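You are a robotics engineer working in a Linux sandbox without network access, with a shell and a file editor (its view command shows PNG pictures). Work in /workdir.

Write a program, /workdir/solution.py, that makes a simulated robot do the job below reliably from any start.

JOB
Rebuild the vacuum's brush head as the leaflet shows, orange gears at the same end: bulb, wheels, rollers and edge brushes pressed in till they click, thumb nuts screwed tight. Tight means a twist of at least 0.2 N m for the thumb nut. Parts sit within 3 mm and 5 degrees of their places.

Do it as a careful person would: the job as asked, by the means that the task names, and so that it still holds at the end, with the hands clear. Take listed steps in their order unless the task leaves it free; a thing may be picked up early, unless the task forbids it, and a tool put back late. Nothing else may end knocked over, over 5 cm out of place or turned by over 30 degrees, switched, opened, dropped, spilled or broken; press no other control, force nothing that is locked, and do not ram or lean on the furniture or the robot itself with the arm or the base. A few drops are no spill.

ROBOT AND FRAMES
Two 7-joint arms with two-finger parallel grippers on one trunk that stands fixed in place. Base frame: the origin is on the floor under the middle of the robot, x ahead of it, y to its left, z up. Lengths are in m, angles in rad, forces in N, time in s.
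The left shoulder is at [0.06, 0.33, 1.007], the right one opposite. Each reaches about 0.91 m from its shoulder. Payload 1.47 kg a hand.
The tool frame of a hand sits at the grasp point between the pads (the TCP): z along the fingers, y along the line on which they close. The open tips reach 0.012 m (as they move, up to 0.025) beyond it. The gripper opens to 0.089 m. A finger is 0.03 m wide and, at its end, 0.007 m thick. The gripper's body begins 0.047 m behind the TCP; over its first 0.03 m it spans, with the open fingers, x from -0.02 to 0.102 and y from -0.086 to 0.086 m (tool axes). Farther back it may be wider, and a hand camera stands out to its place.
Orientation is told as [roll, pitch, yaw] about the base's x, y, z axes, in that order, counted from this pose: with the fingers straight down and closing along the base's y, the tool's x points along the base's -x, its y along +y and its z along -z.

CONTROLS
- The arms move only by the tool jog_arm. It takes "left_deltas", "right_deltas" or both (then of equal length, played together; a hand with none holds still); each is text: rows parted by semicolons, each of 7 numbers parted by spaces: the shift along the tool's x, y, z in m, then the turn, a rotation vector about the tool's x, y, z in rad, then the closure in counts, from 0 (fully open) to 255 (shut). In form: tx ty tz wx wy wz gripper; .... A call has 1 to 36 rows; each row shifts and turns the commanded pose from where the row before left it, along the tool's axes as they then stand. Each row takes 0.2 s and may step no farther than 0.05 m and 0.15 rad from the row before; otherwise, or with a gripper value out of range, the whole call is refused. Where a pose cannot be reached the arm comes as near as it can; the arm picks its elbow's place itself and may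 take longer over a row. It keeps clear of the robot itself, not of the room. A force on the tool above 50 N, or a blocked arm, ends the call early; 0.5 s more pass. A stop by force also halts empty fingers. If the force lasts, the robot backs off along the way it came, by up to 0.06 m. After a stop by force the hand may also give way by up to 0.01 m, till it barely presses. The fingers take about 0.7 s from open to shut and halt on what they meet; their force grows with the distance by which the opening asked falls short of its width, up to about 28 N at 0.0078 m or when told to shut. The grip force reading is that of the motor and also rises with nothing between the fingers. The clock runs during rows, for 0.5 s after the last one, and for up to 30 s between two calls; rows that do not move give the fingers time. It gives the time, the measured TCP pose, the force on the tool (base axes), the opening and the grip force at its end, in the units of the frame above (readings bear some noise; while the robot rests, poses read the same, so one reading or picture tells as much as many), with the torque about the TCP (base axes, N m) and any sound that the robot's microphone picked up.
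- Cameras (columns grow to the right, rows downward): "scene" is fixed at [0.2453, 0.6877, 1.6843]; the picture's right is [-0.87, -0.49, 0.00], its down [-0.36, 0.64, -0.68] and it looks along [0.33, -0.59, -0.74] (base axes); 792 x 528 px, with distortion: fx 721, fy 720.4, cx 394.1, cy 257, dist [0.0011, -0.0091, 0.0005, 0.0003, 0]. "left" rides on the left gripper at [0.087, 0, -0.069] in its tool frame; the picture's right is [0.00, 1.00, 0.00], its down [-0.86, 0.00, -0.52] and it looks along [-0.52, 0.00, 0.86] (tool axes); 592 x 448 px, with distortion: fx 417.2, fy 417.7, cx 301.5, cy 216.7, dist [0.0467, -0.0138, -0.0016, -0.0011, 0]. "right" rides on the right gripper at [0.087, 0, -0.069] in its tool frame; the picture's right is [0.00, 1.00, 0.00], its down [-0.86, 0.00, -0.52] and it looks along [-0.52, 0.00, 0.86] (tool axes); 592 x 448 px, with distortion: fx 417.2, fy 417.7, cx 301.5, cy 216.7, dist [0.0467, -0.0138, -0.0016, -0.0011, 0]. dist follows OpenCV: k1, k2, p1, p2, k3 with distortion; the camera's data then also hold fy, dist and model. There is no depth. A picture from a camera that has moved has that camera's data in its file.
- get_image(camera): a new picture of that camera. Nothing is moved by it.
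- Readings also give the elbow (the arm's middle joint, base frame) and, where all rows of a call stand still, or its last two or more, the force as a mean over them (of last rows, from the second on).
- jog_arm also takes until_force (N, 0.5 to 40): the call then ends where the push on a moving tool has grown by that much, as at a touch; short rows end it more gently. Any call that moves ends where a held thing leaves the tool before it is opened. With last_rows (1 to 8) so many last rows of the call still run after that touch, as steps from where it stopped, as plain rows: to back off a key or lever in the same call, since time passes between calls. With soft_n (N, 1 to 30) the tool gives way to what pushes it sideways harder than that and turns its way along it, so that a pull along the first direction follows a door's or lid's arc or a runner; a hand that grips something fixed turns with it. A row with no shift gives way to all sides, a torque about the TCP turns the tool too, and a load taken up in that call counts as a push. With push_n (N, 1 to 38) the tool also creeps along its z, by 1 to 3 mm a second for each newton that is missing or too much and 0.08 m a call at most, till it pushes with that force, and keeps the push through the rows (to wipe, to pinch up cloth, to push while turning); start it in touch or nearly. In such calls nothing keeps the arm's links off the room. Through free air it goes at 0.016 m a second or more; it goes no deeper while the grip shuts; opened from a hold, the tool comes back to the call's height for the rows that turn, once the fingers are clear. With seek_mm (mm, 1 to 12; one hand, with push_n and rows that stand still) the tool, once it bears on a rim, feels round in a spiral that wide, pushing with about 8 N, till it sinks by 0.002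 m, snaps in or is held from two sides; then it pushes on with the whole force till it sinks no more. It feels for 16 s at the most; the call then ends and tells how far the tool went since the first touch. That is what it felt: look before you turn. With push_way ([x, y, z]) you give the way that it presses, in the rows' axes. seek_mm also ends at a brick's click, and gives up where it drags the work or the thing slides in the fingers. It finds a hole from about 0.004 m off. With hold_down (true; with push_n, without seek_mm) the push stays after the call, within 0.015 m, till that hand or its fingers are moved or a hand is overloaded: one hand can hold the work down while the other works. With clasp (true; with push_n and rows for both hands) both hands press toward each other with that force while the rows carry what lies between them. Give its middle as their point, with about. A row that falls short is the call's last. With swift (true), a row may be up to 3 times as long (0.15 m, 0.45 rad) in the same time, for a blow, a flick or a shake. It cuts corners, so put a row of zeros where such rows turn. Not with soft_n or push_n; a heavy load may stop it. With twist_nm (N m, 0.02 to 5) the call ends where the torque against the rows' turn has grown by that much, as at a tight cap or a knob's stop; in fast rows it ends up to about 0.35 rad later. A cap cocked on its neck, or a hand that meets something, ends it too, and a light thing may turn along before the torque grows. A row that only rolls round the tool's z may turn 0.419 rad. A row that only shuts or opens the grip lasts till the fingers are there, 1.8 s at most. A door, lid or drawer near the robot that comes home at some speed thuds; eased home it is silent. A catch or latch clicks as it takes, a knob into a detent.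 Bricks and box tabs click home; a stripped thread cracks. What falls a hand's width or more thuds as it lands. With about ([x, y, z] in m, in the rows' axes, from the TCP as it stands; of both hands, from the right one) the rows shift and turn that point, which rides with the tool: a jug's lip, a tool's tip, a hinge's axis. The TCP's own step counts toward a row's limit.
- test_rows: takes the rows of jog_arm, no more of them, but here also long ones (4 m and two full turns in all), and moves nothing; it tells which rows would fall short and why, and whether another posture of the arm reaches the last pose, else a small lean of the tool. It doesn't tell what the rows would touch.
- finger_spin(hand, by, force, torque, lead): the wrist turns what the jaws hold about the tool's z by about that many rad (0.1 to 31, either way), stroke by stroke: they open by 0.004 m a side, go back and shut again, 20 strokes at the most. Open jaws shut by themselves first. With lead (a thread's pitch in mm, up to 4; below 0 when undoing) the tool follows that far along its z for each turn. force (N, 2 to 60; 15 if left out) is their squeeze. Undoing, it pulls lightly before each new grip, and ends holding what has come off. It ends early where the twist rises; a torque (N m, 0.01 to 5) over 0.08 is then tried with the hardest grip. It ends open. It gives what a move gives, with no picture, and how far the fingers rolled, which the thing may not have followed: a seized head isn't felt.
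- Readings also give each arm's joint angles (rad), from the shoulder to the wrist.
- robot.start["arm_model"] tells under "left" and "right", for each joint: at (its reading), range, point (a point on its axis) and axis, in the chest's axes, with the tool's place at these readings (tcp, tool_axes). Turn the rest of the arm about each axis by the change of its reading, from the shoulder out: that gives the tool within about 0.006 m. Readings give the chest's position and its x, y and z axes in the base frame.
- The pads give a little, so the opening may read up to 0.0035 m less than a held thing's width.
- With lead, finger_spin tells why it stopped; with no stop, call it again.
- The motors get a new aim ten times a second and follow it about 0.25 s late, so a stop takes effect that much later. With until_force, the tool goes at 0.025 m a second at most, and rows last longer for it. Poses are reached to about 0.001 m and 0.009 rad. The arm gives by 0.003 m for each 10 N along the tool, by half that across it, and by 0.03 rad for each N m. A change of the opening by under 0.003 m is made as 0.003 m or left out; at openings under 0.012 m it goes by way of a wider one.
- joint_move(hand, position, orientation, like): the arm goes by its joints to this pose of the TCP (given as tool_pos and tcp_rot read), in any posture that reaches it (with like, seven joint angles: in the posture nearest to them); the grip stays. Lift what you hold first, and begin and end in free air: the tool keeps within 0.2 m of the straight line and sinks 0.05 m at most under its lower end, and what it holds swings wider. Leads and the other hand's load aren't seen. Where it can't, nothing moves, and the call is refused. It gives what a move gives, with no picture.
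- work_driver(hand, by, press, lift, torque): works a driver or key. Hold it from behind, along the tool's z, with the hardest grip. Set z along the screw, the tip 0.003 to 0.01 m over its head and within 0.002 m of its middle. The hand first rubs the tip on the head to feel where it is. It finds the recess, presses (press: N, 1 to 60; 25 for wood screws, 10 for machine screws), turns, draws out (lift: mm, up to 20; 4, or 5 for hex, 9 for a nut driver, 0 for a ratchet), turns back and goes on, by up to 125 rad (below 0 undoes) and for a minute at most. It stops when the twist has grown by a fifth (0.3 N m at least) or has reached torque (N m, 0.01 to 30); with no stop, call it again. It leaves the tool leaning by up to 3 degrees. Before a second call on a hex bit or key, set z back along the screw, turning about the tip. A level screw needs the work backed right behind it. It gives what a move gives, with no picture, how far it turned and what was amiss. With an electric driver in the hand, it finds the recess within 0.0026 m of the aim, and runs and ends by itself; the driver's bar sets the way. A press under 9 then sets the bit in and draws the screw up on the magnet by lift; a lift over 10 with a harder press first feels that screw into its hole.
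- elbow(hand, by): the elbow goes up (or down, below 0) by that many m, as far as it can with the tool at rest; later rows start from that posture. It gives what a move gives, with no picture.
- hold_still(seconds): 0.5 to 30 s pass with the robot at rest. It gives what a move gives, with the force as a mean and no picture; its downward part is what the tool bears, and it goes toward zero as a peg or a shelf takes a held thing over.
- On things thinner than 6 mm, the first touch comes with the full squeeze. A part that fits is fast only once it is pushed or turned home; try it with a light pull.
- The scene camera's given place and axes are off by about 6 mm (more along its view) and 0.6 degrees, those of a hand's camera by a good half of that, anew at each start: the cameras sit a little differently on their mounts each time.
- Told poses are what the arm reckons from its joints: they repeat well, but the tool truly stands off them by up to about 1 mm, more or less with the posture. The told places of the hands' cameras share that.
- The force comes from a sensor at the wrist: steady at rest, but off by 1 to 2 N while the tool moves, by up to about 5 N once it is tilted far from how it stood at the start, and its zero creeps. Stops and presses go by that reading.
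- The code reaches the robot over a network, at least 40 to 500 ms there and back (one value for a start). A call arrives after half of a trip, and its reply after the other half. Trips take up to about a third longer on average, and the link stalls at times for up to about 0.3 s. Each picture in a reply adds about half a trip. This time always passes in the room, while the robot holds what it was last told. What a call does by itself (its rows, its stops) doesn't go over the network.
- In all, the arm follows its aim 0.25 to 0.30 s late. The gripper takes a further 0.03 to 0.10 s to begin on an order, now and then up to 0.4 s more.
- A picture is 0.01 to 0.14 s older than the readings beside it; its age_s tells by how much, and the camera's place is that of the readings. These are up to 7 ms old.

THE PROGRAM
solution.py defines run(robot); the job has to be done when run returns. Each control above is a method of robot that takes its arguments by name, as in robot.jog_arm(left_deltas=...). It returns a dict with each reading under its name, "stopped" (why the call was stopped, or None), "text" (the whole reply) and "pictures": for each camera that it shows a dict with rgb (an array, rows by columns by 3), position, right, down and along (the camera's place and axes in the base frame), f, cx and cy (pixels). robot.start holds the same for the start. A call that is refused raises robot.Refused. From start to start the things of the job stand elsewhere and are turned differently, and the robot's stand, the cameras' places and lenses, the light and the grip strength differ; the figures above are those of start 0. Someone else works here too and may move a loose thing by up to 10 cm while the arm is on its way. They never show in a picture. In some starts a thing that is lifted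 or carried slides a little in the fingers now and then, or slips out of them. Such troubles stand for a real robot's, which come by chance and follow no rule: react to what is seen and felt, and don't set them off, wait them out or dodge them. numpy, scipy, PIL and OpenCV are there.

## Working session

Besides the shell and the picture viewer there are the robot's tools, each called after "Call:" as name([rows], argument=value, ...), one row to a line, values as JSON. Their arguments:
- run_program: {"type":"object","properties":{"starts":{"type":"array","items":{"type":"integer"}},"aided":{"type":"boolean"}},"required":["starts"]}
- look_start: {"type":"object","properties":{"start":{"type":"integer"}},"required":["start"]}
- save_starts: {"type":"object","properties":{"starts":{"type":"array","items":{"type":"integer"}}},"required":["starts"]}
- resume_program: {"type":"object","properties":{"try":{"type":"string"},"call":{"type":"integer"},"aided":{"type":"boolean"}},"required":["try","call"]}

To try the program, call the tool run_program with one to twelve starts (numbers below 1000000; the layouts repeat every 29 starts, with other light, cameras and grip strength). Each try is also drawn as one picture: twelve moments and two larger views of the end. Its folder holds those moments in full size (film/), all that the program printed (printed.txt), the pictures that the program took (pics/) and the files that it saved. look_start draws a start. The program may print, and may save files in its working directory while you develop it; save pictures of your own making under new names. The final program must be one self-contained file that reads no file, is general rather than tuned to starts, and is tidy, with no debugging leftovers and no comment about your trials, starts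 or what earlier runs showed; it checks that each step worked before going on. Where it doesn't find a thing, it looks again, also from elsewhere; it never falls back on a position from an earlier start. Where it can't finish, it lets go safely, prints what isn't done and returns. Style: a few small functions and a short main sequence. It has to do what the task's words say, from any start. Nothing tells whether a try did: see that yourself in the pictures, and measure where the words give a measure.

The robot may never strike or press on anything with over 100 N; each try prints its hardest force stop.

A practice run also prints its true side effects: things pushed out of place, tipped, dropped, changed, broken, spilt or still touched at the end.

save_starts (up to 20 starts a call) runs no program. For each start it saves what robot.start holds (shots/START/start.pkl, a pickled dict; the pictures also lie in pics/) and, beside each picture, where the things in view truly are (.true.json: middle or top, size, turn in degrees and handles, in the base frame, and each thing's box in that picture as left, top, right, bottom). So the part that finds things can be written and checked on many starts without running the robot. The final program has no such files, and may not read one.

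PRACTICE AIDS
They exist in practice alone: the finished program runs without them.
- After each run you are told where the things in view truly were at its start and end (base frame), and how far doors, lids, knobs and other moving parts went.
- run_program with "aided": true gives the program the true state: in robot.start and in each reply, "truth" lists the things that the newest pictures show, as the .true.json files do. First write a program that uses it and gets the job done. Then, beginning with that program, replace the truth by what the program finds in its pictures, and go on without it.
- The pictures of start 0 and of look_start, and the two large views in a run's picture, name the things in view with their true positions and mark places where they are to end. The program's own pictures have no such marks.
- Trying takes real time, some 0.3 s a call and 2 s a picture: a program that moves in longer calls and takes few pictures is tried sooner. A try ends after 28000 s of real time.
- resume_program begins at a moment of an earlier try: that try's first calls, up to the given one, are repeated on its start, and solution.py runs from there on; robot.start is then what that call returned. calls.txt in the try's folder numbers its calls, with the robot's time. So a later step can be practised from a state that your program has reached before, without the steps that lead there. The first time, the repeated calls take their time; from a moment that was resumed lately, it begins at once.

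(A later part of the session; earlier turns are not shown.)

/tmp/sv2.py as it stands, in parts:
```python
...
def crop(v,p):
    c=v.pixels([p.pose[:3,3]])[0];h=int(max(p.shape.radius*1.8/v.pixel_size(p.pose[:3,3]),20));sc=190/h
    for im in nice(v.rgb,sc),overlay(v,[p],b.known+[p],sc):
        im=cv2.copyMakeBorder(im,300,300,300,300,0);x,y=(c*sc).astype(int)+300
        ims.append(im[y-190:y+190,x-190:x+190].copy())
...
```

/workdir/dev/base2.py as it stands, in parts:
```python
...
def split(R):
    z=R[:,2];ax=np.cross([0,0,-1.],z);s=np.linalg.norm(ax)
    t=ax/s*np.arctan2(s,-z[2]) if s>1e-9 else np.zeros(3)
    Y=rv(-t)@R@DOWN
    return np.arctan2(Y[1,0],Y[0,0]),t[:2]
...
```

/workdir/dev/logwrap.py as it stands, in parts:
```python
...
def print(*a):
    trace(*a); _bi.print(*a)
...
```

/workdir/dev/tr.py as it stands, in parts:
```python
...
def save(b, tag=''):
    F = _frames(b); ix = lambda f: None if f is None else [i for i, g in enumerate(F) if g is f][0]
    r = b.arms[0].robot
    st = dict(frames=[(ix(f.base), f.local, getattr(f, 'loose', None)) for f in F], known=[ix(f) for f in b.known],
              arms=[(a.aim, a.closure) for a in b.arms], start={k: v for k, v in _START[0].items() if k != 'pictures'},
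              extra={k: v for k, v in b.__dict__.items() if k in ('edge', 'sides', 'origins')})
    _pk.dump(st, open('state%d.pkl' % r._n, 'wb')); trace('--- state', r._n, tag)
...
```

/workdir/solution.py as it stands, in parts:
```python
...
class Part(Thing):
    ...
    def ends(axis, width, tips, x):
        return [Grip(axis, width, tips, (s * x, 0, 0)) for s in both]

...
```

Call:
run_program(starts=[439,440,441,442,443,444,445,446,447,448], aided=false)

```text
start 439: the program ran to its end; ended at 1590 s after 597 calls; force stops 0; side effects: none; picture: runs/031_start439/film.png
truly, at the start (base frame, m): brush head shell middle [0.677, -0.093, 0.78], turned -75.0 degrees; brush roll middle [0.747, 0.319, 0.778], turned 2.0 degrees; brush motor middle [0.88, 0.191, 0.772], turned -88.0 degrees; idler gear middle [0.685, 0.255, 0.773], turned -88.0 degrees; circuit board middle [0.763, 0.162, 0.773], turned -88.0 degrees; headlamp lens middle [0.814, 0.189, 0.774], turned -88.0 degrees; sole plate middle [0.798, -0.43, 0.771], turned -90.0 degrees; squeegee strip middle [0.668, -0.43, 0.764], turned -90.0 degrees; bearing block middle [0.697, 0.195, 0.774], turned -88.0 degrees; bearing block middle [0.699, 0.14, 0.774], turned -88.0 degrees; headlamp bulb middle [0.75, 0.252, 0.77], turned -88.0 degrees; rear wheel middle [0.626, 0.227, 0.779], turned -88.0 degrees; front roller middle [0.66, -0.325, 0.766], turned -90.0 degrees; edge brush middle [0.61, -0.335, 0.763], turned 0.0 degrees; thumb nut middle [0.615, -0.4, 0.76], turned -90.0 degrees; rear wheel middle [0.629, 0.152, 0.779], turned -88.0 degrees
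truly, at the end (base frame, m): brush head shell middle [0.659, -0.086, 0.78], turned -90.0 degrees; brush roll middle [0.626, -0.086, 0.789], turned -90.0 degrees; sole plate middle [0.66, -0.086, 0.803], turned -90.0 degrees; edge brush middle [0.627, -0.212, 0.808], turned 90.0 degrees; front roller middle [0.585, -0.161, 0.808], turned -90.0 degrees; brush head sole tray middle [0.739, -0.432, 0.759], turned -90.0 degrees; brush head drive tray middle [0.751, 0.234, 0.767], turned -87.0 degrees
Mishap: the motor slipped out of the fingers.
Mishap: the thumb nut is not where it was.
The brush head is rebuilt.

start 440: the program ran to its end; ended at 1869 s after 660 calls; force stops 0; side effects: none; picture: runs/031_start440/film.png
truly, at the start (base frame, m): brush head shell middle [0.691, -0.105, 0.78], turned 15.0 degrees; brush roll middle [0.697, 0.314, 0.778], turned 1.0 degrees; brush motor middle [0.827, 0.183, 0.772], turned -89.0 degrees; idler gear middle [0.633, 0.251, 0.773], turned -89.0 degrees; circuit board middle [0.709, 0.157, 0.773], turned -89.0 degrees; headlamp lens middle [0.761, 0.183, 0.774], turned -89.0 degrees; sole plate middle [0.758, -0.422, 0.771], turned -94.0 degrees; squeegee strip middle [0.628, -0.413, 0.764], turned -94.0 degrees; bearing block middle [0.644, 0.191, 0.774], turned -89.0 degrees; bearing block middle [0.645, 0.136, 0.774], turned -89.0 degrees; headlamp bulb middle [0.698, 0.247, 0.77], turned -89.0 degrees; rear wheel middle [0.574, 0.225, 0.779], turned -89.0 degrees; front roller middle [0.628, -0.308, 0.766], turned -94.0 degrees; edge brush middle [0.584, -0.331, 0.76], turned 96.0 degrees; thumb nut middle [0.577, -0.38, 0.76], turned -94.0 degrees; rear wheel middle [0.575, 0.15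, 0.779], turned -89.0 degrees
truly, at the end (base frame, m): brush head shell middle [0.611, -0.076, 0.78], turned -90.0 degrees; brush roll middle [0.578, -0.074, 0.789], turned -90.0 degrees; sole plate middle [0.611, -0.075, 0.803], turned -90.0 degrees; squeegee strip middle [0.614, -0.075, 0.809], turned 90.0 degrees; rear wheel middle [0.677, 0.039, 0.793], turned -90.0 degrees; front roller middle [0.536, 0.0, 0.808], turned -90.0 degrees; edge brush middle [0.578, -0.201, 0.808], turned -90.0 degrees; rear wheel middle [0.678, -0.191, 0.793], turned 90.0 degrees; edge brush middle [0.578, 0.051, 0.808], turned 90.0 degrees; thumb nut middle [0.683, -0.026, 0.805], turned 123.0 degrees; brush head sole tray middle [0.697, -0.415, 0.759], turned -94.0 degrees; brush head drive tray middle [0.698, 0.226, 0.767], turned -89.0 degrees
The brush head is rebuilt.

start 441: the program ran to its end; ended at 1508 s after 574 calls; force stops 0; side effects: none; picture: runs/031_start441/film.png
truly, at the start (base frame, m): brush head shell middle [0.717, -0.052, 0.78], turned -85.0 degrees; brush roll middle [0.747, 0.334, 0.778], turned -1.0 degrees; brush motor middle [0.872, 0.198, 0.772], turned -91.0 degrees; idler gear middle [0.681, 0.273, 0.773], turned -91.0 degrees; circuit board middle [0.753, 0.177, 0.773], turned -91.0 degrees; headlamp lens middle [0.806, 0.2, 0.774], turned -91.0 degrees; sole plate middle [0.802, -0.375, 0.771], turned -89.0 degrees; squeegee strip middle [0.672, -0.378, 0.764], turned -89.0 degrees; bearing block middle [0.689, 0.213, 0.774], turned -91.0 degrees; bearing block middle [0.688, 0.158, 0.774], turned -91.0 degrees; headlamp bulb middle [0.745, 0.267, 0.77], turned -91.0 degrees; rear wheel middle [0.62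, 0.25, 0.779], turned -91.0 degrees; front roller middle [0.662, -0.273, 0.766], turned -89.0 degrees; edge brush middle [0.611, -0.285, 0.763], turned 1.0 degrees; thumb nut middle [0.598, -0.348, 0.76], turned 73.0 degrees; rear wheel middle [0.619, 0.175, 0.779], turned -91.0 degrees
truly, at the end (base frame, m): brush head shell middle [0.662, -0.049, 0.78], turned -90.0 degrees; brush roll middle [0.63, -0.049, 0.789], turned -90.0 degrees; headlamp lens middle [0.573, -0.049, 0.774], turned 90.0 degrees; sole plate middle [0.662, -0.049, 0.803], turned -90.0 degrees; squeegee strip middle [0.665, -0.049, 0.809], turned 90.0 degrees; rear wheel middle [0.729, 0.066, 0.793], turned -90.0 degrees; front roller middle [0.587, 0.026, 0.808], turned -90.0 degrees; edge brush middle [0.628, -0.175, 0.808], turned 90.0 degrees; thumb nut middle [0.735, 0.001, 0.805], turned -61.0 degrees; rear wheel middle [0.729, -0.164, 0.793], turned 90.0 degrees; front roller middle [0.586, -0.124, 0.808], turned -90.0 degrees; edge brush middle [0.629, 0.077, 0.808], turned -90.0 degrees; thumb nut middle [0.735, -0.099, 0.805], turned 47.0 degrees; brush head sole tray middle [0.743, -0.379, 0.759], turned -89.0 degrees; brush head drive tray middle [0.744, 0.248, 0.767], turned -91.0 degrees
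Mishap: the squeegee slipped out of the fingers.
The brush head is rebuilt.

start 442: the program ran to its end; ended at 1686 s after 637 calls; force stops 0; side effects: none; picture: runs/031_start442/film.png
truly, at the start (base frame, m): brush head shell middle [0.679, 0.1, 0.78], turned -93.0 degrees; brush roll middle [0.678, 0.492, 0.778], turned 4.0 degrees; brush motor middle [0.817, 0.369, 0.772], turned -86.0 degrees; idler gear middle [0.619, 0.425, 0.773], turned -86.0 degrees; circuit board middle [0.7, 0.336, 0.773], turned -86.0 degrees; headlamp lens middle [0.75, 0.365, 0.774], turned -86.0 degrees; sole plate middle [0.748, -0.23, 0.771], turned -90.0 degrees; squeegee strip middle [0.618, -0.23, 0.764], turned -90.0 degrees; bearing block middle [0.633, 0.366, 0.774], turned -86.0 degrees; bearing block middle [0.637, 0.311, 0.774], turned -86.0 degrees; headlamp bulb middle [0.683, 0.425, 0.77], turned -86.0 degrees; rear wheel middle [0.561, 0.395, 0.779], turned -86.0 degrees; front roller middle [0.61, -0.125, 0.766], turned -90.0 degrees; edge brush middle [0.555, -0.165, 0.76], turned 80.0 degrees; thumb nut middle [0.547, -0.206, 0.76], turned 6.0 degrees; rear wheel middle [0.567, 0.321, 0.779], turned -86.0 degrees
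truly, at the end (base frame, m): brush head shell middle [0.613, 0.093, 0.78], turned -89.0 degrees; brush roll middle [0.581, 0.093, 0.789], turned -90.0 degrees; sole plate middle [0.613, 0.093, 0.803], turned -90.0 degrees; squeegee strip middle [0.616, 0.092, 0.809], turned 90.0 degrees; rear wheel middle [0.679, 0.209, 0.793], turned -90.0 degrees; front roller middle [0.538, 0.168, 0.808], turned -89.0 degrees; edge brush middle [0.58, 0.219, 0.808], turned 90.0 degrees; thumb nut middle [0.686, 0.144, 0.805], turned -132.0 degrees; rear wheel middle [0.681, -0.021, 0.793], turned 90.0 degrees; front roller middle [0.538, 0.018, 0.808], turned -90.0 degrees; edge brush middle [0.58, -0.033, 0.808], turned 90.0 degrees; thumb nut middle [0.687, 0.044, 0.805], turned 40.0 degrees; brush head sole tray middle [0.689, -0.233, 0.759], turned -90.0 degrees; brush head drive tray middle [0.685, 0.405, 0.767], turned -86.0 degrees; spray bottle trigger middle [1.05, -0.548, 0.847], turned to -0.0 degrees (shut 0.0, open 20.0)
truly, parts that move: spray bottle trigger turns from 0 (shut) to 20 (open) degrees: -0 at the start, -0 to -0 on the way, -0 at the end
The brush head is rebuilt.

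start 443: the program ran to its end; ended at 1652 s after 631 calls; force stops 0; side effects: none; picture: runs/031_start443/film.png
truly, at the start (base frame, m): brush head shell middle [0.676, -0.025, 0.78], turned 167.0 degrees; brush roll middle [0.681, 0.363, 0.778], turned 4.0 degrees; brush motor middle [0.819, 0.239, 0.772], turned -86.0 degrees; idler gear middle [0.621, 0.296, 0.773], turned -86.0 degrees; circuit board middle [0.702, 0.207, 0.773], turned -86.0 degrees; headlamp lens middle [0.752, 0.235, 0.774], turned -86.0 degrees; sole plate middle [0.748, -0.38, 0.771], turned -90.0 degrees; squeegee strip middle [0.618, -0.38, 0.764], turned -90.0 degrees; bearing block middle [0.635, 0.237, 0.774], turned -86.0 degrees; bearing block middle [0.639, 0.182, 0.774], turned -86.0 degrees; headlamp bulb middle [0.686, 0.296, 0.77], turned -86.0 degrees; rear wheel middle [0.563, 0.267, 0.779], turned -86.0 degrees; front roller middle [0.61, -0.275, 0.766], turned -90.0 degrees; edge brush middle [0.56, -0.285, 0.763], turned 0.0 degrees; thumb nut middle [0.551, -0.34, 0.76], turned -17.0 degrees; rear wheel middle [0.569, 0.192, 0.779], turned -86.0 degrees
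truly, at the end (base frame, m): brush head shell middle [0.611, -0.042, 0.78], turned -89.0 degrees; brush roll middle [0.579, -0.043, 0.789], turned -89.0 degrees; headlamp lens middle [0.522, -0.043, 0.774], turned 91.0 degrees; sole plate middle [0.612, -0.042, 0.803], turned -90.0 degrees; squeegee strip middle [0.615, -0.042, 0.809], turned 91.0 degrees; rear wheel middle [0.677, 0.073, 0.793], turned -89.0 degrees; front roller middle [0.536, 0.033, 0.808], turned -90.0 degrees; edge brush middle [0.579, -0.168, 0.808], turned 91.0 degrees; thumb nut middle [0.684, -0.091, 0.805], turned 115.0 degrees; rear wheel middle [0.679, -0.157, 0.793], turned 91.0 degrees; front roller middle [0.537, -0.117, 0.808], turned -90.0 degrees; edge brush middle [0.578, 0.084, 0.808], turned 91.0 degrees; thumb nut middle [0.683, 0.009, 0.805], turned -110.0 degrees; brush head sole tray middle [0.69, -0.381, 0.759], turned -90.0 degrees; brush head drive tray middle [0.686, 0.276, 0.767], turned -86.0 degrees
The brush head is rebuilt.

start 444: the program ran to its end; ended at 1549 s after 543 calls; force stops 0; side effects: none; picture: runs/031_start444/film.png
truly, at the start (base frame, m): brush head shell middle [0.671, 0.037, 0.78], turned 173.0 degrees; brush roll middle [0.703, 0.433, 0.778], turned -6.0 degrees; brush motor middle [0.817, 0.287, 0.772], turned -96.0 degrees; idler gear middle [0.632, 0.377, 0.773], turned -96.0 degrees; circuit board middle [0.697, 0.275, 0.773], turned -96.0 degrees; headlamp lens middle [0.751, 0.294, 0.774], turned -96.0 degrees; sole plate middle [0.753, -0.283, 0.771], turned -91.0 degrees; squeegee strip middle [0.623, -0.281, 0.764], turned -91.0 degrees; bearing block middle [0.636, 0.316, 0.774], turned -96.0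 degrees; bearing block middle [0.63, 0.262, 0.774], turned -96.0 degrees; headlamp bulb middle [0.696, 0.365, 0.77], turned -96.0 degrees; rear wheel middle [0.57, 0.358, 0.779], turned -96.0 degrees; front roller middle [0.617, -0.176, 0.766], turned -91.0 degrees; edge brush middle [0.566, -0.185, 0.763], turned -1.0 degrees; thumb nut middle [0.57, -0.25, 0.76], turned -91.0 degrees; rear wheel middle [0.562, 0.284, 0.779], turned -96.0 degrees
truly, at the end (base frame, m): brush head shell middle [0.611, 0.039, 0.78], turned -90.0 degrees; brush roll middle [0.579, 0.038, 0.789], turned -90.0 degrees; sole plate middle [0.612, 0.04, 0.803], turned -90.0 degrees; squeegee strip middle [0.615, 0.039, 0.809], turned 90.0 degrees; rear wheel middle [0.678, 0.154, 0.793], turned -88.0 degrees; front roller middle [0.537, 0.115, 0.808], turned -90.0 degrees; edge brush middle [0.579, 0.166, 0.808], turned -90.0 degrees; thumb nut middle [0.684, 0.089, 0.805], turned 146.0 degrees; rear wheel middle [0.678, -0.076, 0.793], turned 91.0 degrees; front roller middle [0.537, -0.035, 0.808], turned -90.0 degrees; edge brush middle [0.579, -0.086, 0.808], turned 91.0 degrees; thumb nut middle [0.684, -0.011, 0.805], turned 43.0 degrees; brush head sole tray middle [0.692, -0.282, 0.759], turned -91.0 degrees; brush head drive tray middle [0.694, 0.345, 0.767], turned -96.0 degrees
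The brush head is rebuilt.

start 445: the program ran to its end; ended at 1573 s after 599 calls; force stops 0; side effects: none; picture: runs/031_start445/film.png
truly, at the start (base frame, m): brush head shell middle [0.682, -0.023, 0.78], turned -10.0 degrees; brush roll middle [0.701, 0.346, 0.778], turned -1.0 degrees; brush motor middle [0.829, 0.211, 0.772], turned -91.0 degrees; idler gear middle [0.636, 0.284, 0.773], turned -91.0 degrees; circuit board middle [0.71, 0.188, 0.773], turned -91.0 degrees; headlamp lens middle [0.762, 0.213, 0.774], turned -91.0 degrees; sole plate middle [0.802, -0.405, 0.77], turned 1.0 degrees; squeegee strip middle [0.618, -0.38, 0.764], turned -90.0 degrees; bearing block middle [0.645, 0.224, 0.774], turned -91.0 degrees; bearing block middle [0.645, 0.169, 0.774], turned -91.0 degrees; headlamp bulb middle [0.701, 0.278, 0.77], turned -91.0 degrees; rear wheel middle [0.576, 0.26, 0.779], turned -91.0 degrees; front roller middle [0.61, -0.275, 0.766], turned -90.0 degrees; edge brush middle [0.565, -0.316, 0.76], turned -78.0 degrees; thumb nut middle [0.576, -0.368, 0.76], turned 21.0 degrees; rear wheel middle [0.575, 0.185, 0.779], turned -91.0 degrees
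truly, at the end (base frame, m): brush head shell middle [0.611, -0.047, 0.78], turned -90.0 degrees; brush roll middle [0.578, -0.047, 0.789], turned -90.0 degrees; idler gear middle [0.61, -0.15, 0.778], turned 90.0 degrees; headlamp lens middle [0.522, -0.047, 0.774], turned 90.0 degrees; sole plate middle [0.611, -0.047, 0.803], turned -90.0 degrees; squeegee strip middle [0.614, -0.047, 0.809], turned 90.0 degrees; rear wheel middle [0.678, 0.068, 0.793], turned -89.0 degrees; front roller middle [0.536, 0.027, 0.808], turned -90.0 degrees; edge brush middle [0.578, -0.174, 0.808], turned -90.0 degrees; thumb nut middle [0.684, -0.097, 0.805], turned 90.0 degrees; rear wheel middle [0.678, -0.162, 0.793], turned 90.0 degrees; front roller middle [0.536, -0.123, 0.808], turned -90.0 degrees; edge brush middle [0.578, 0.078, 0.808], turned -90.0 degrees; thumb nut middle [0.684, 0.003, 0.805], turned 146.0 degrees; brush head sole tray middle [0.691, -0.378, 0.759], turned -89.0 degrees; brush head drive tray middle [0.704, 0.257, 0.767], turned -90.0 degrees
Mishap: the place for the thumb nut is out of reach.
The brush head is rebuilt.

start 446: the program ran to its end; ended at 1705 s after 632 calls; force stops 0; side effects: none; picture: runs/031_start446/film.png
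truly, at the start (base frame, m): brush head shell middle [0.695, 0.058, 0.78], turned 93.0 degrees; brush roll middle [0.69, 0.442, 0.778], turned 0.0 degrees; brush motor middle [0.819, 0.309, 0.772], turned -90.0 degrees; idler gear middle [0.626, 0.38, 0.773], turned -90.0 degrees; circuit board middle [0.7, 0.285, 0.773], turned -90.0 degrees; headlamp lens middle [0.752, 0.31, 0.774], turned -90.0 degrees; sole plate middle [0.748, -0.28, 0.771], turned -90.0 degrees; squeegee strip middle [0.618, -0.28, 0.764], turned -90.0 degrees; bearing block middle [0.635, 0.32, 0.774], turned -90.0 degrees; bearing block middle [0.635, 0.265, 0.774], turned -90.0 degrees; headlamp bulb middle [0.69, 0.375, 0.77], turned -90.0 degrees; rear wheel middle [0.566, 0.355, 0.779], turned -90.0 degrees; front roller middle [0.61, -0.175, 0.766], turned -90.0 degrees; edge brush middle [0.56, -0.185, 0.763], turned 0.0 degrees; thumb nut middle [0.565, -0.25, 0.76], turned -90.0 degrees; rear wheel middle [0.566, 0.28, 0.779], turned -90.0 degrees
truly, at the end (base frame, m): brush head shell middle [0.611, 0.052, 0.78], turned -90.0 degrees; brush roll middle [0.578, 0.053, 0.789], turned -90.0 degrees; brush motor middle [0.638, -0.008, 0.776], turned -90.0 degrees; sole plate middle [0.612, 0.052, 0.803], turned -90.0 degrees; squeegee strip middle [0.615, 0.052, 0.809], turned 90.0 degrees; headlamp bulb middle [0.542, 0.052, 0.77], turned -108.0 degrees; edge brush middle [0.579, -0.074, 0.808], turned 89.0 degrees; rear wheel middle [0.679, -0.062, 0.793], turned 90.0 degrees; front roller middle [0.537, -0.022, 0.808], turned -90.0 degrees; edge brush middle [0.579, 0.178, 0.808], turned 90.0 degrees; thumb nut middle [0.685, 0.003, 0.805], turned 83.0 degrees; brush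 head sole tray middle [0.687, -0.281, 0.759], turned -90.0 degrees; brush head drive tray middle [0.69, 0.354, 0.767], turned -90.0 degrees
The brush head is rebuilt.

start 447: the program ran to its end; ended at 1638 s after 594 calls; force stops 0; side effects: none; picture: runs/031_start447/film.png
truly, at the start (base frame, m): brush head shell middle [0.731, 0.099, 0.78], turned 1.0 degrees; brush roll middle [0.753, 0.497, 0.778], turned -2.0 degrees; brush motor middle [0.877, 0.359, 0.772], turned -92.0 degrees; idler gear middle [0.686, 0.437, 0.773], turned -92.0 degrees; circuit board middle [0.757, 0.339, 0.773], turned -92.0 degrees; headlamp lens middle [0.81, 0.363, 0.774], turned -92.0 degrees; sole plate middle [0.8, -0.241, 0.771], turned -94.0 degrees; squeegee strip middle [0.67, -0.233, 0.764], turned -94.0 degrees; bearing block middle [0.694, 0.377, 0.774], turned -92.0 degrees; bearing block middle [0.692, 0.322, 0.774], turned -92.0 degrees; headlamp bulb middle [0.75, 0.43, 0.77], turned -92.0 degrees; rear wheel middle [0.625, 0.414, 0.779], turned -92.0 degrees; front roller middle [0.67, -0.127, 0.766], turned -94.0 degrees; edge brush middle [0.619, -0.134, 0.763], turned -4.0 degrees; thumb nut middle [0.601, -0.21, 0.76], turned -147.0 degrees; rear wheel middle [0.623, 0.339, 0.779], turned -92.0 degrees
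truly, at the end (base frame, m): brush head shell middle [0.66, 0.103, 0.78], turned -90.0 degrees; brush roll middle [0.627, 0.102, 0.789], turned -90.0 degrees; idler gear middle [0.659, 0.001, 0.778], turned 90.0 degrees; headlamp lens middle [0.571, 0.103, 0.774], turned 90.0 degrees; sole plate middle [0.661, 0.103, 0.803], turned -90.0 degrees; squeegee strip middle [0.663, 0.103, 0.809], turned 90.0 degrees; rear wheel middle [0.727, 0.218, 0.793], turned -90.0 degrees; front roller middle [0.585, 0.177, 0.808], turned -89.0 degrees; edge brush middle [0.627, 0.228, 0.808], turned -90.0 degrees; thumb nut middle [0.733, 0.153, 0.805], turned 83.0 degrees; rear wheel middle [0.727, -0.012, 0.793], turned 91.0 degrees; front roller middle [0.586, 0.027, 0.808], turned -89.0 degrees; edge brush middle [0.628, -0.024, 0.808], turned 90.0 degrees; thumb nut middle [0.733, 0.053, 0.805], turned 117.0 degrees; brush head sole tray middle [0.739, -0.239, 0.759], turned -93.0 degrees; brush head drive tray middle [0.749, 0.41, 0.767], turned -92.0 degrees
The brush head is rebuilt.

start 448: the program ran to its end; ended at 1659 s after 605 calls; force stops 0; side effects: none; picture: runs/031_start448/film.png
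truly, at the start (base frame, m): brush head shell middle [0.714, 0.101, 0.78], turned -82.0 degrees; brush roll middle [0.724, 0.515, 0.778], turned 10.0 degrees; brush motor middle [0.874, 0.405, 0.772], turned -80.0 degrees; idler gear middle [0.671, 0.442, 0.773], turned -80.0 degrees; circuit board middle [0.761, 0.361, 0.773], turned -80.0 degrees; headlamp lens middle [0.808, 0.395, 0.774], turned -80.0 degrees; sole plate middle [0.798, -0.23, 0.771], turned -90.0 degrees; squeegee strip middle [0.668, -0.23, 0.764], turned -90.0 degrees; bearing block middle [0.691, 0.385, 0.774], turned -80.0 degrees; bearing block middle [0.701, 0.33, 0.774], turned -80.0 degrees; headlamp bulb middle [0.736, 0.448, 0.77], turned -80.0 degrees; rear wheel middle [0.617, 0.407, 0.779], turned -80.0 degrees; front roller middle [0.66, -0.125, 0.766], turned -90.0 degrees; edge brush middle [0.61, -0.135, 0.763], turned 0.0 degrees; thumb nut middle [0.615, -0.2, 0.76], turned -90.0 degrees; rear wheel middle [0.63, 0.333, 0.779], turned -80.0 degrees
truly, at the end (base frame, m): brush head shell middle [0.659, 0.099, 0.78], turned -90.0 degrees; brush roll middle [0.626, 0.099, 0.789], turned -90.0 degrees; headlamp lens middle [0.569, 0.1, 0.774], turned 90.0 degrees; sole plate middle [0.66, 0.099, 0.803], turned -90.0 degrees; squeegee strip middle [0.663, 0.099, 0.809], turned 89.0 degrees; rear wheel middle [0.727, 0.213, 0.793], turned -90.0 degrees; front roller middle [0.585, 0.174, 0.808], turned -90.0 degrees; edge brush middle [0.628, 0.225, 0.808], turned -91.0 degrees; thumb nut middle [0.732, 0.148, 0.805], turned 142.0 degrees; rear wheel middle [0.726, -0.017, 0.793], turned 92.0 degrees; front roller middle [0.585, 0.024, 0.808], turned -90.0 degrees; edge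 brush middle [0.627, -0.027, 0.808], turned 90.0 degrees; thumb nut middle [0.732, 0.048, 0.805], turned 118.0 degrees; brush head sole tray middle [0.74, -0.231, 0.759], turned -91.0 degrees; brush head drive tray middle [0.736, 0.43, 0.767], turned -79.0 degrees
The brush head is rebuilt.
```

```bash
cd /workdir; cmp solution.py /tmp/final_031.py && cmp solution.py runs/031_start439/solution.py && echo same-file; ls runs/031_start439 runs/031_start439/film; ls runs/031_start439/pics | tail -4; python3 - <<'E'
import numpy as np
# true end positions (mm) as reported: shell (x,y,yaw), then parts
D={439:((659,-86,-90),dict(roll=[(626,-86,789)],plate=[(660,-86,803)],brush=[(627,-212,808)],roller=[(585,-161,808)])),
440:((611,-76,-90),dict(roll=[(578,-74,789)],plate=[(611,-75,803)],sq=[(614,-75,809)],wheel=[(677,39,793),(678,-191,793)],roller=[(536,0,808)],brush=[(578,-201,808),(578,51,808)],nut=[(683,-26,805)])),
441:((662,-49,-90),dict(roll=[(630,-49,789)],lens=[(573,-49,774)],plate=[(662,-49,803)],sq=[(665,-49,809)],wheel=[(729,66,793),(729,-164,793)],roller=[(587,26,808),(586,-124,808)],brush=[(628,-175,808),(629,77,808)],nut=[(735,1,805),(735,-99,805)])),
442:((613,93,-89.5),dict(roll=[(581,93,789)],plate=[(613,93,803)],sq=[(616,92,809)],wheel=[(679,209,793),(681,-21,793)],roller=[(538,168,808),(538,18,808)],brush=[(580,219,808),(580,-33,808)],nut=[(686,144,805),(687,44,805)])),
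443:((611,-42,-89.4),dict(roll=[(579,-43,789)],lens=[(522,-43,774)],plate=[(612,-42,803)],sq=[(615,-42,809)],wheel=[(677,73,793),(679,-157,793)],roller=[(536,33,808),(537,-117,808)],brush=[(579,-168,808),(578,84,808)],nut=[(684,-91,805),(683,9,805)])),
444:((611,39,-90),dict(roll=[(579,38,789)],plate=[(612,40,803)],sq=[(615,39,809)],wheel=[(678,154,793),(678,-76,793)],roller=[(537,115,808),(537,-35,808)],brush=[(579,166,808),(579,-86,808)],nut=[(684,89,805),(684,-11,805)])),
445:((611,-47,-90),dict(roll=[(578,-47,789)],idler=[(610,-150,778)],lens=[(522,-47,774)],plate=[(611,-47,803)],sq=[(614,-47,809)],wheel=[(678,68,793),(678,-162,793)],roller=[(536,27,808),(536,-123,808)],brush=[(578,-174,808),(578,78,808)],nut=[(684,-97,805),(684,3,805)])),
446:((611,52,-90),dict(roll=[(578,53,789)],bulb=[(542,52,770)],plate=[(612,52,803)],sq=[(615,52,809)],wheel=[(679,-62,793)],roller=[(537,-22,808)],brush=[(579,-74,808),(579,178,808)],nut=[(685,3,805)])),
447:((660,103,-90),dict(roll=[(627,102,789)],idler=[(659,1,778)],lens=[(571,103,774)],plate=[(661,103,803)],sq=[(663,103,809)],wheel=[(727,218,793),(727,-12,793)],roller=[(585,177,808),(586,27,808)],brush=[(627,228,808),(628,-24,808)],nut=[(733,153,805),(733,53,805)])),
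448:((659,99,-90),dict(roll=[(626,99,789)],lens=[(569,100,774)],plate=[(660,99,803)],sq=[(663,99,809)],wheel=[(727,213,793),(726,-17,793)],roller=[(585,174,808),(585,24,808)],brush=[(628,225,808),(627,-27,808)],nut=[(732,148,805),(732,48,805)]))}
S=dict(roll=(0,-33,789),idler=(102,-1,778),lens=(0,-90,774),bulb=(0,-69,770),plate=(0,0,803),sq=(0,3,809),wheel=(115,67,793),roller=(75,-75,808),brush=(126,-33,808),nut=(50,73,805))
for k,((x,y,a),P) in D.items():
    c,s=np.cos(np.radians(a)),np.sin(np.radians(a));e=[]
    for n,L in P.items():
        for p in L:
            u,v=c*(p[0]-x)+s*(p[1]-y),-s*(p[0]-x)+c*(p[1]-y);e.append((round(float(np.linalg.norm([abs(u)-S[n][0],v-S[n][1],p[2]-S[n][2]])),1),n))
    print(k,len(e),'parts, worst',max(e))
E
python3 - <<'E'
from PIL import Image,ImageDraw
import glob
W=Image.new('RGB',(5*396,2*330))
for i,k in enumerate(range(439,449)):
    f=sorted(glob.glob(f'/workdir/runs/031_start{k}/film/*'));f=[x for x in f if x.endswith(('png','jpg'))]
    im=Image.open(f'/workdir/runs/031_start{k}/film.png').crop((80,600,560,1000)).resize((396,330));ImageDraw.Draw(im).text((4,4),str(k),fill='white');W.paste(im,(i%5*396,i//5*330))
W.save('/workdir/view/ends.png')
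E
```

```text
same-file
runs/031_start439:
calls.txt
film
film.png
pics
printed.txt
solution.py

runs/031_start439/film:
00_0s.png
01_42s.png
02_128s.png
03_187s.png
04_263s.png
05_366s.png
06_457s.png
07_634s.png
08_870s.png
09_1182s.png
10_1384s.png
11_1590s.png
641_right.json
641_right.png
650_right.json
650_right.png
439 4 parts, worst (1.0, 'roller')
440 9 parts, worst (2.0, 'roll')
441 12 parts, worst (1.0, 'roller')
442 11 parts, worst (1.1, 'brush')
443 12 parts, worst (1.4, 'brush')
444 11 parts, worst (1.4, 'roller')
445 13 parts, worst (1.0, 'roller')
446 9 parts, worst (1.4, 'wheel')
447 13 parts, worst (1.4, 'roller')
448 12 parts, worst (2.0, 'brush')
```

View /workdir/view/ends.png

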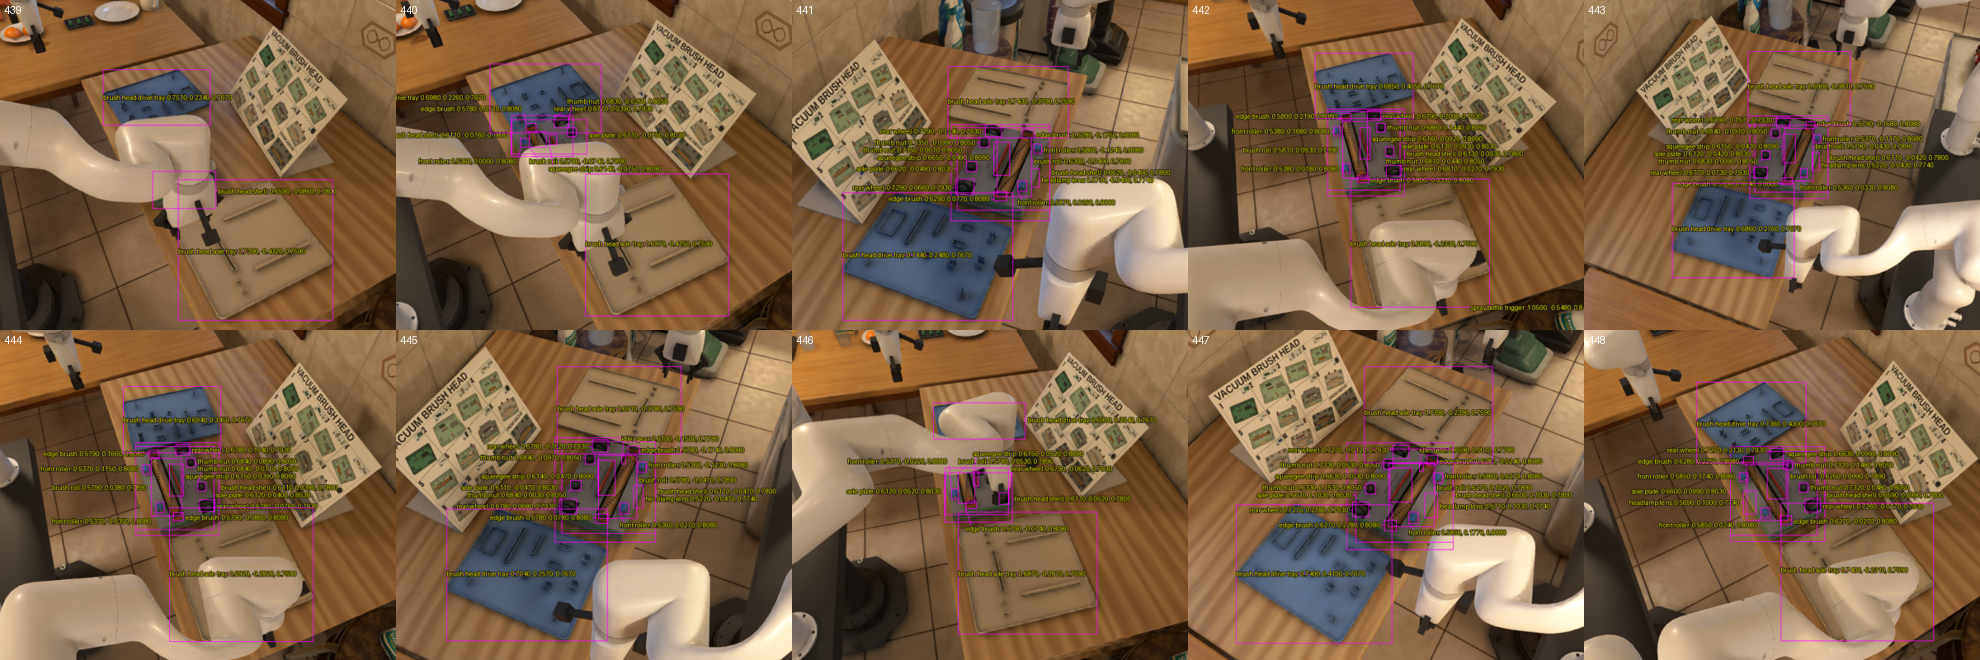

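```bash
cd /workdir; python3 - <<'E'
from PIL import Image,ImageDraw
import glob,os
W=Image.new('RGB',(4*444,3*336))
for i,k in enumerate((439,440,446)):
    f=sorted(glob.glob(f'/workdir/runs/031_start{k}/pics/*.png'),key=lambda x:int(os.path.basename(x).split('_')[0]))
    print(k,len(f),[os.path.basename(x) for x in f[-7:]])
    for j,x in enumerate(f[-6:-2]):
        im=Image.open(x).convert('RGB').resize((444,336));ImageDraw.Draw(im).text((4,4),f'{k} {os.path.basename(x)}',fill='white');W.paste(im,(j*444,i*336))
W.save('/workdir/view/ends2.png')
E
for k in 439 441 445; do cat runs/031_start$k/printed.txt; done
```

```text
439 150 ['608_right.png', '616_right.png', '626_right.png', '629_left.png', '638_left.png', '641_right.png', '650_right.png']
440 159 ['672_left.png', '681_left.png', '690_left.png', '692_left.png', '702_left.png', '705_right.png', '714_right.png']
446 151 ['644_left.png', '653_left.png', '663_left.png', '665_left.png', '674_left.png', '677_right.png', '686_right.png']
Mishap: the motor slipped out of the fingers.
Mishap: the thumb nut is not where it was.
The brush head is rebuilt.
Mishap: the squeegee slipped out of the fingers.
The brush head is rebuilt.
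Mishap: the place for the thumb nut is out of reach.
The brush head is rebuilt.
```

View /workdir/view/ends2.png

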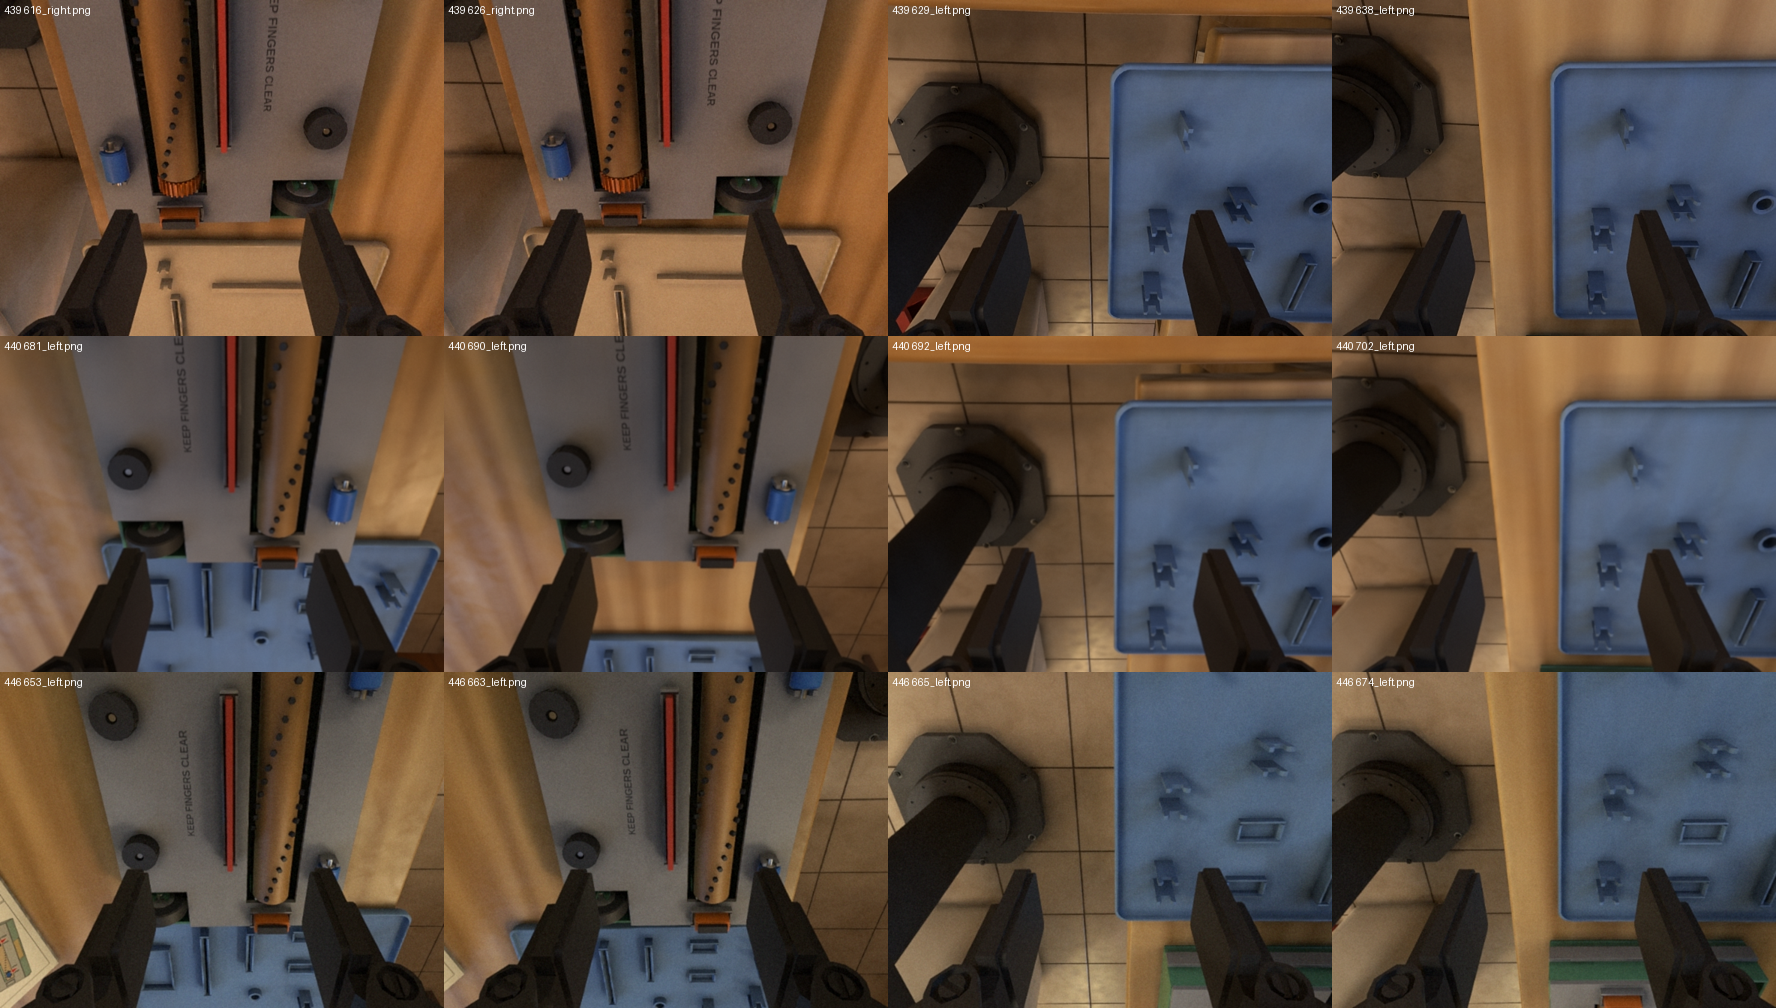

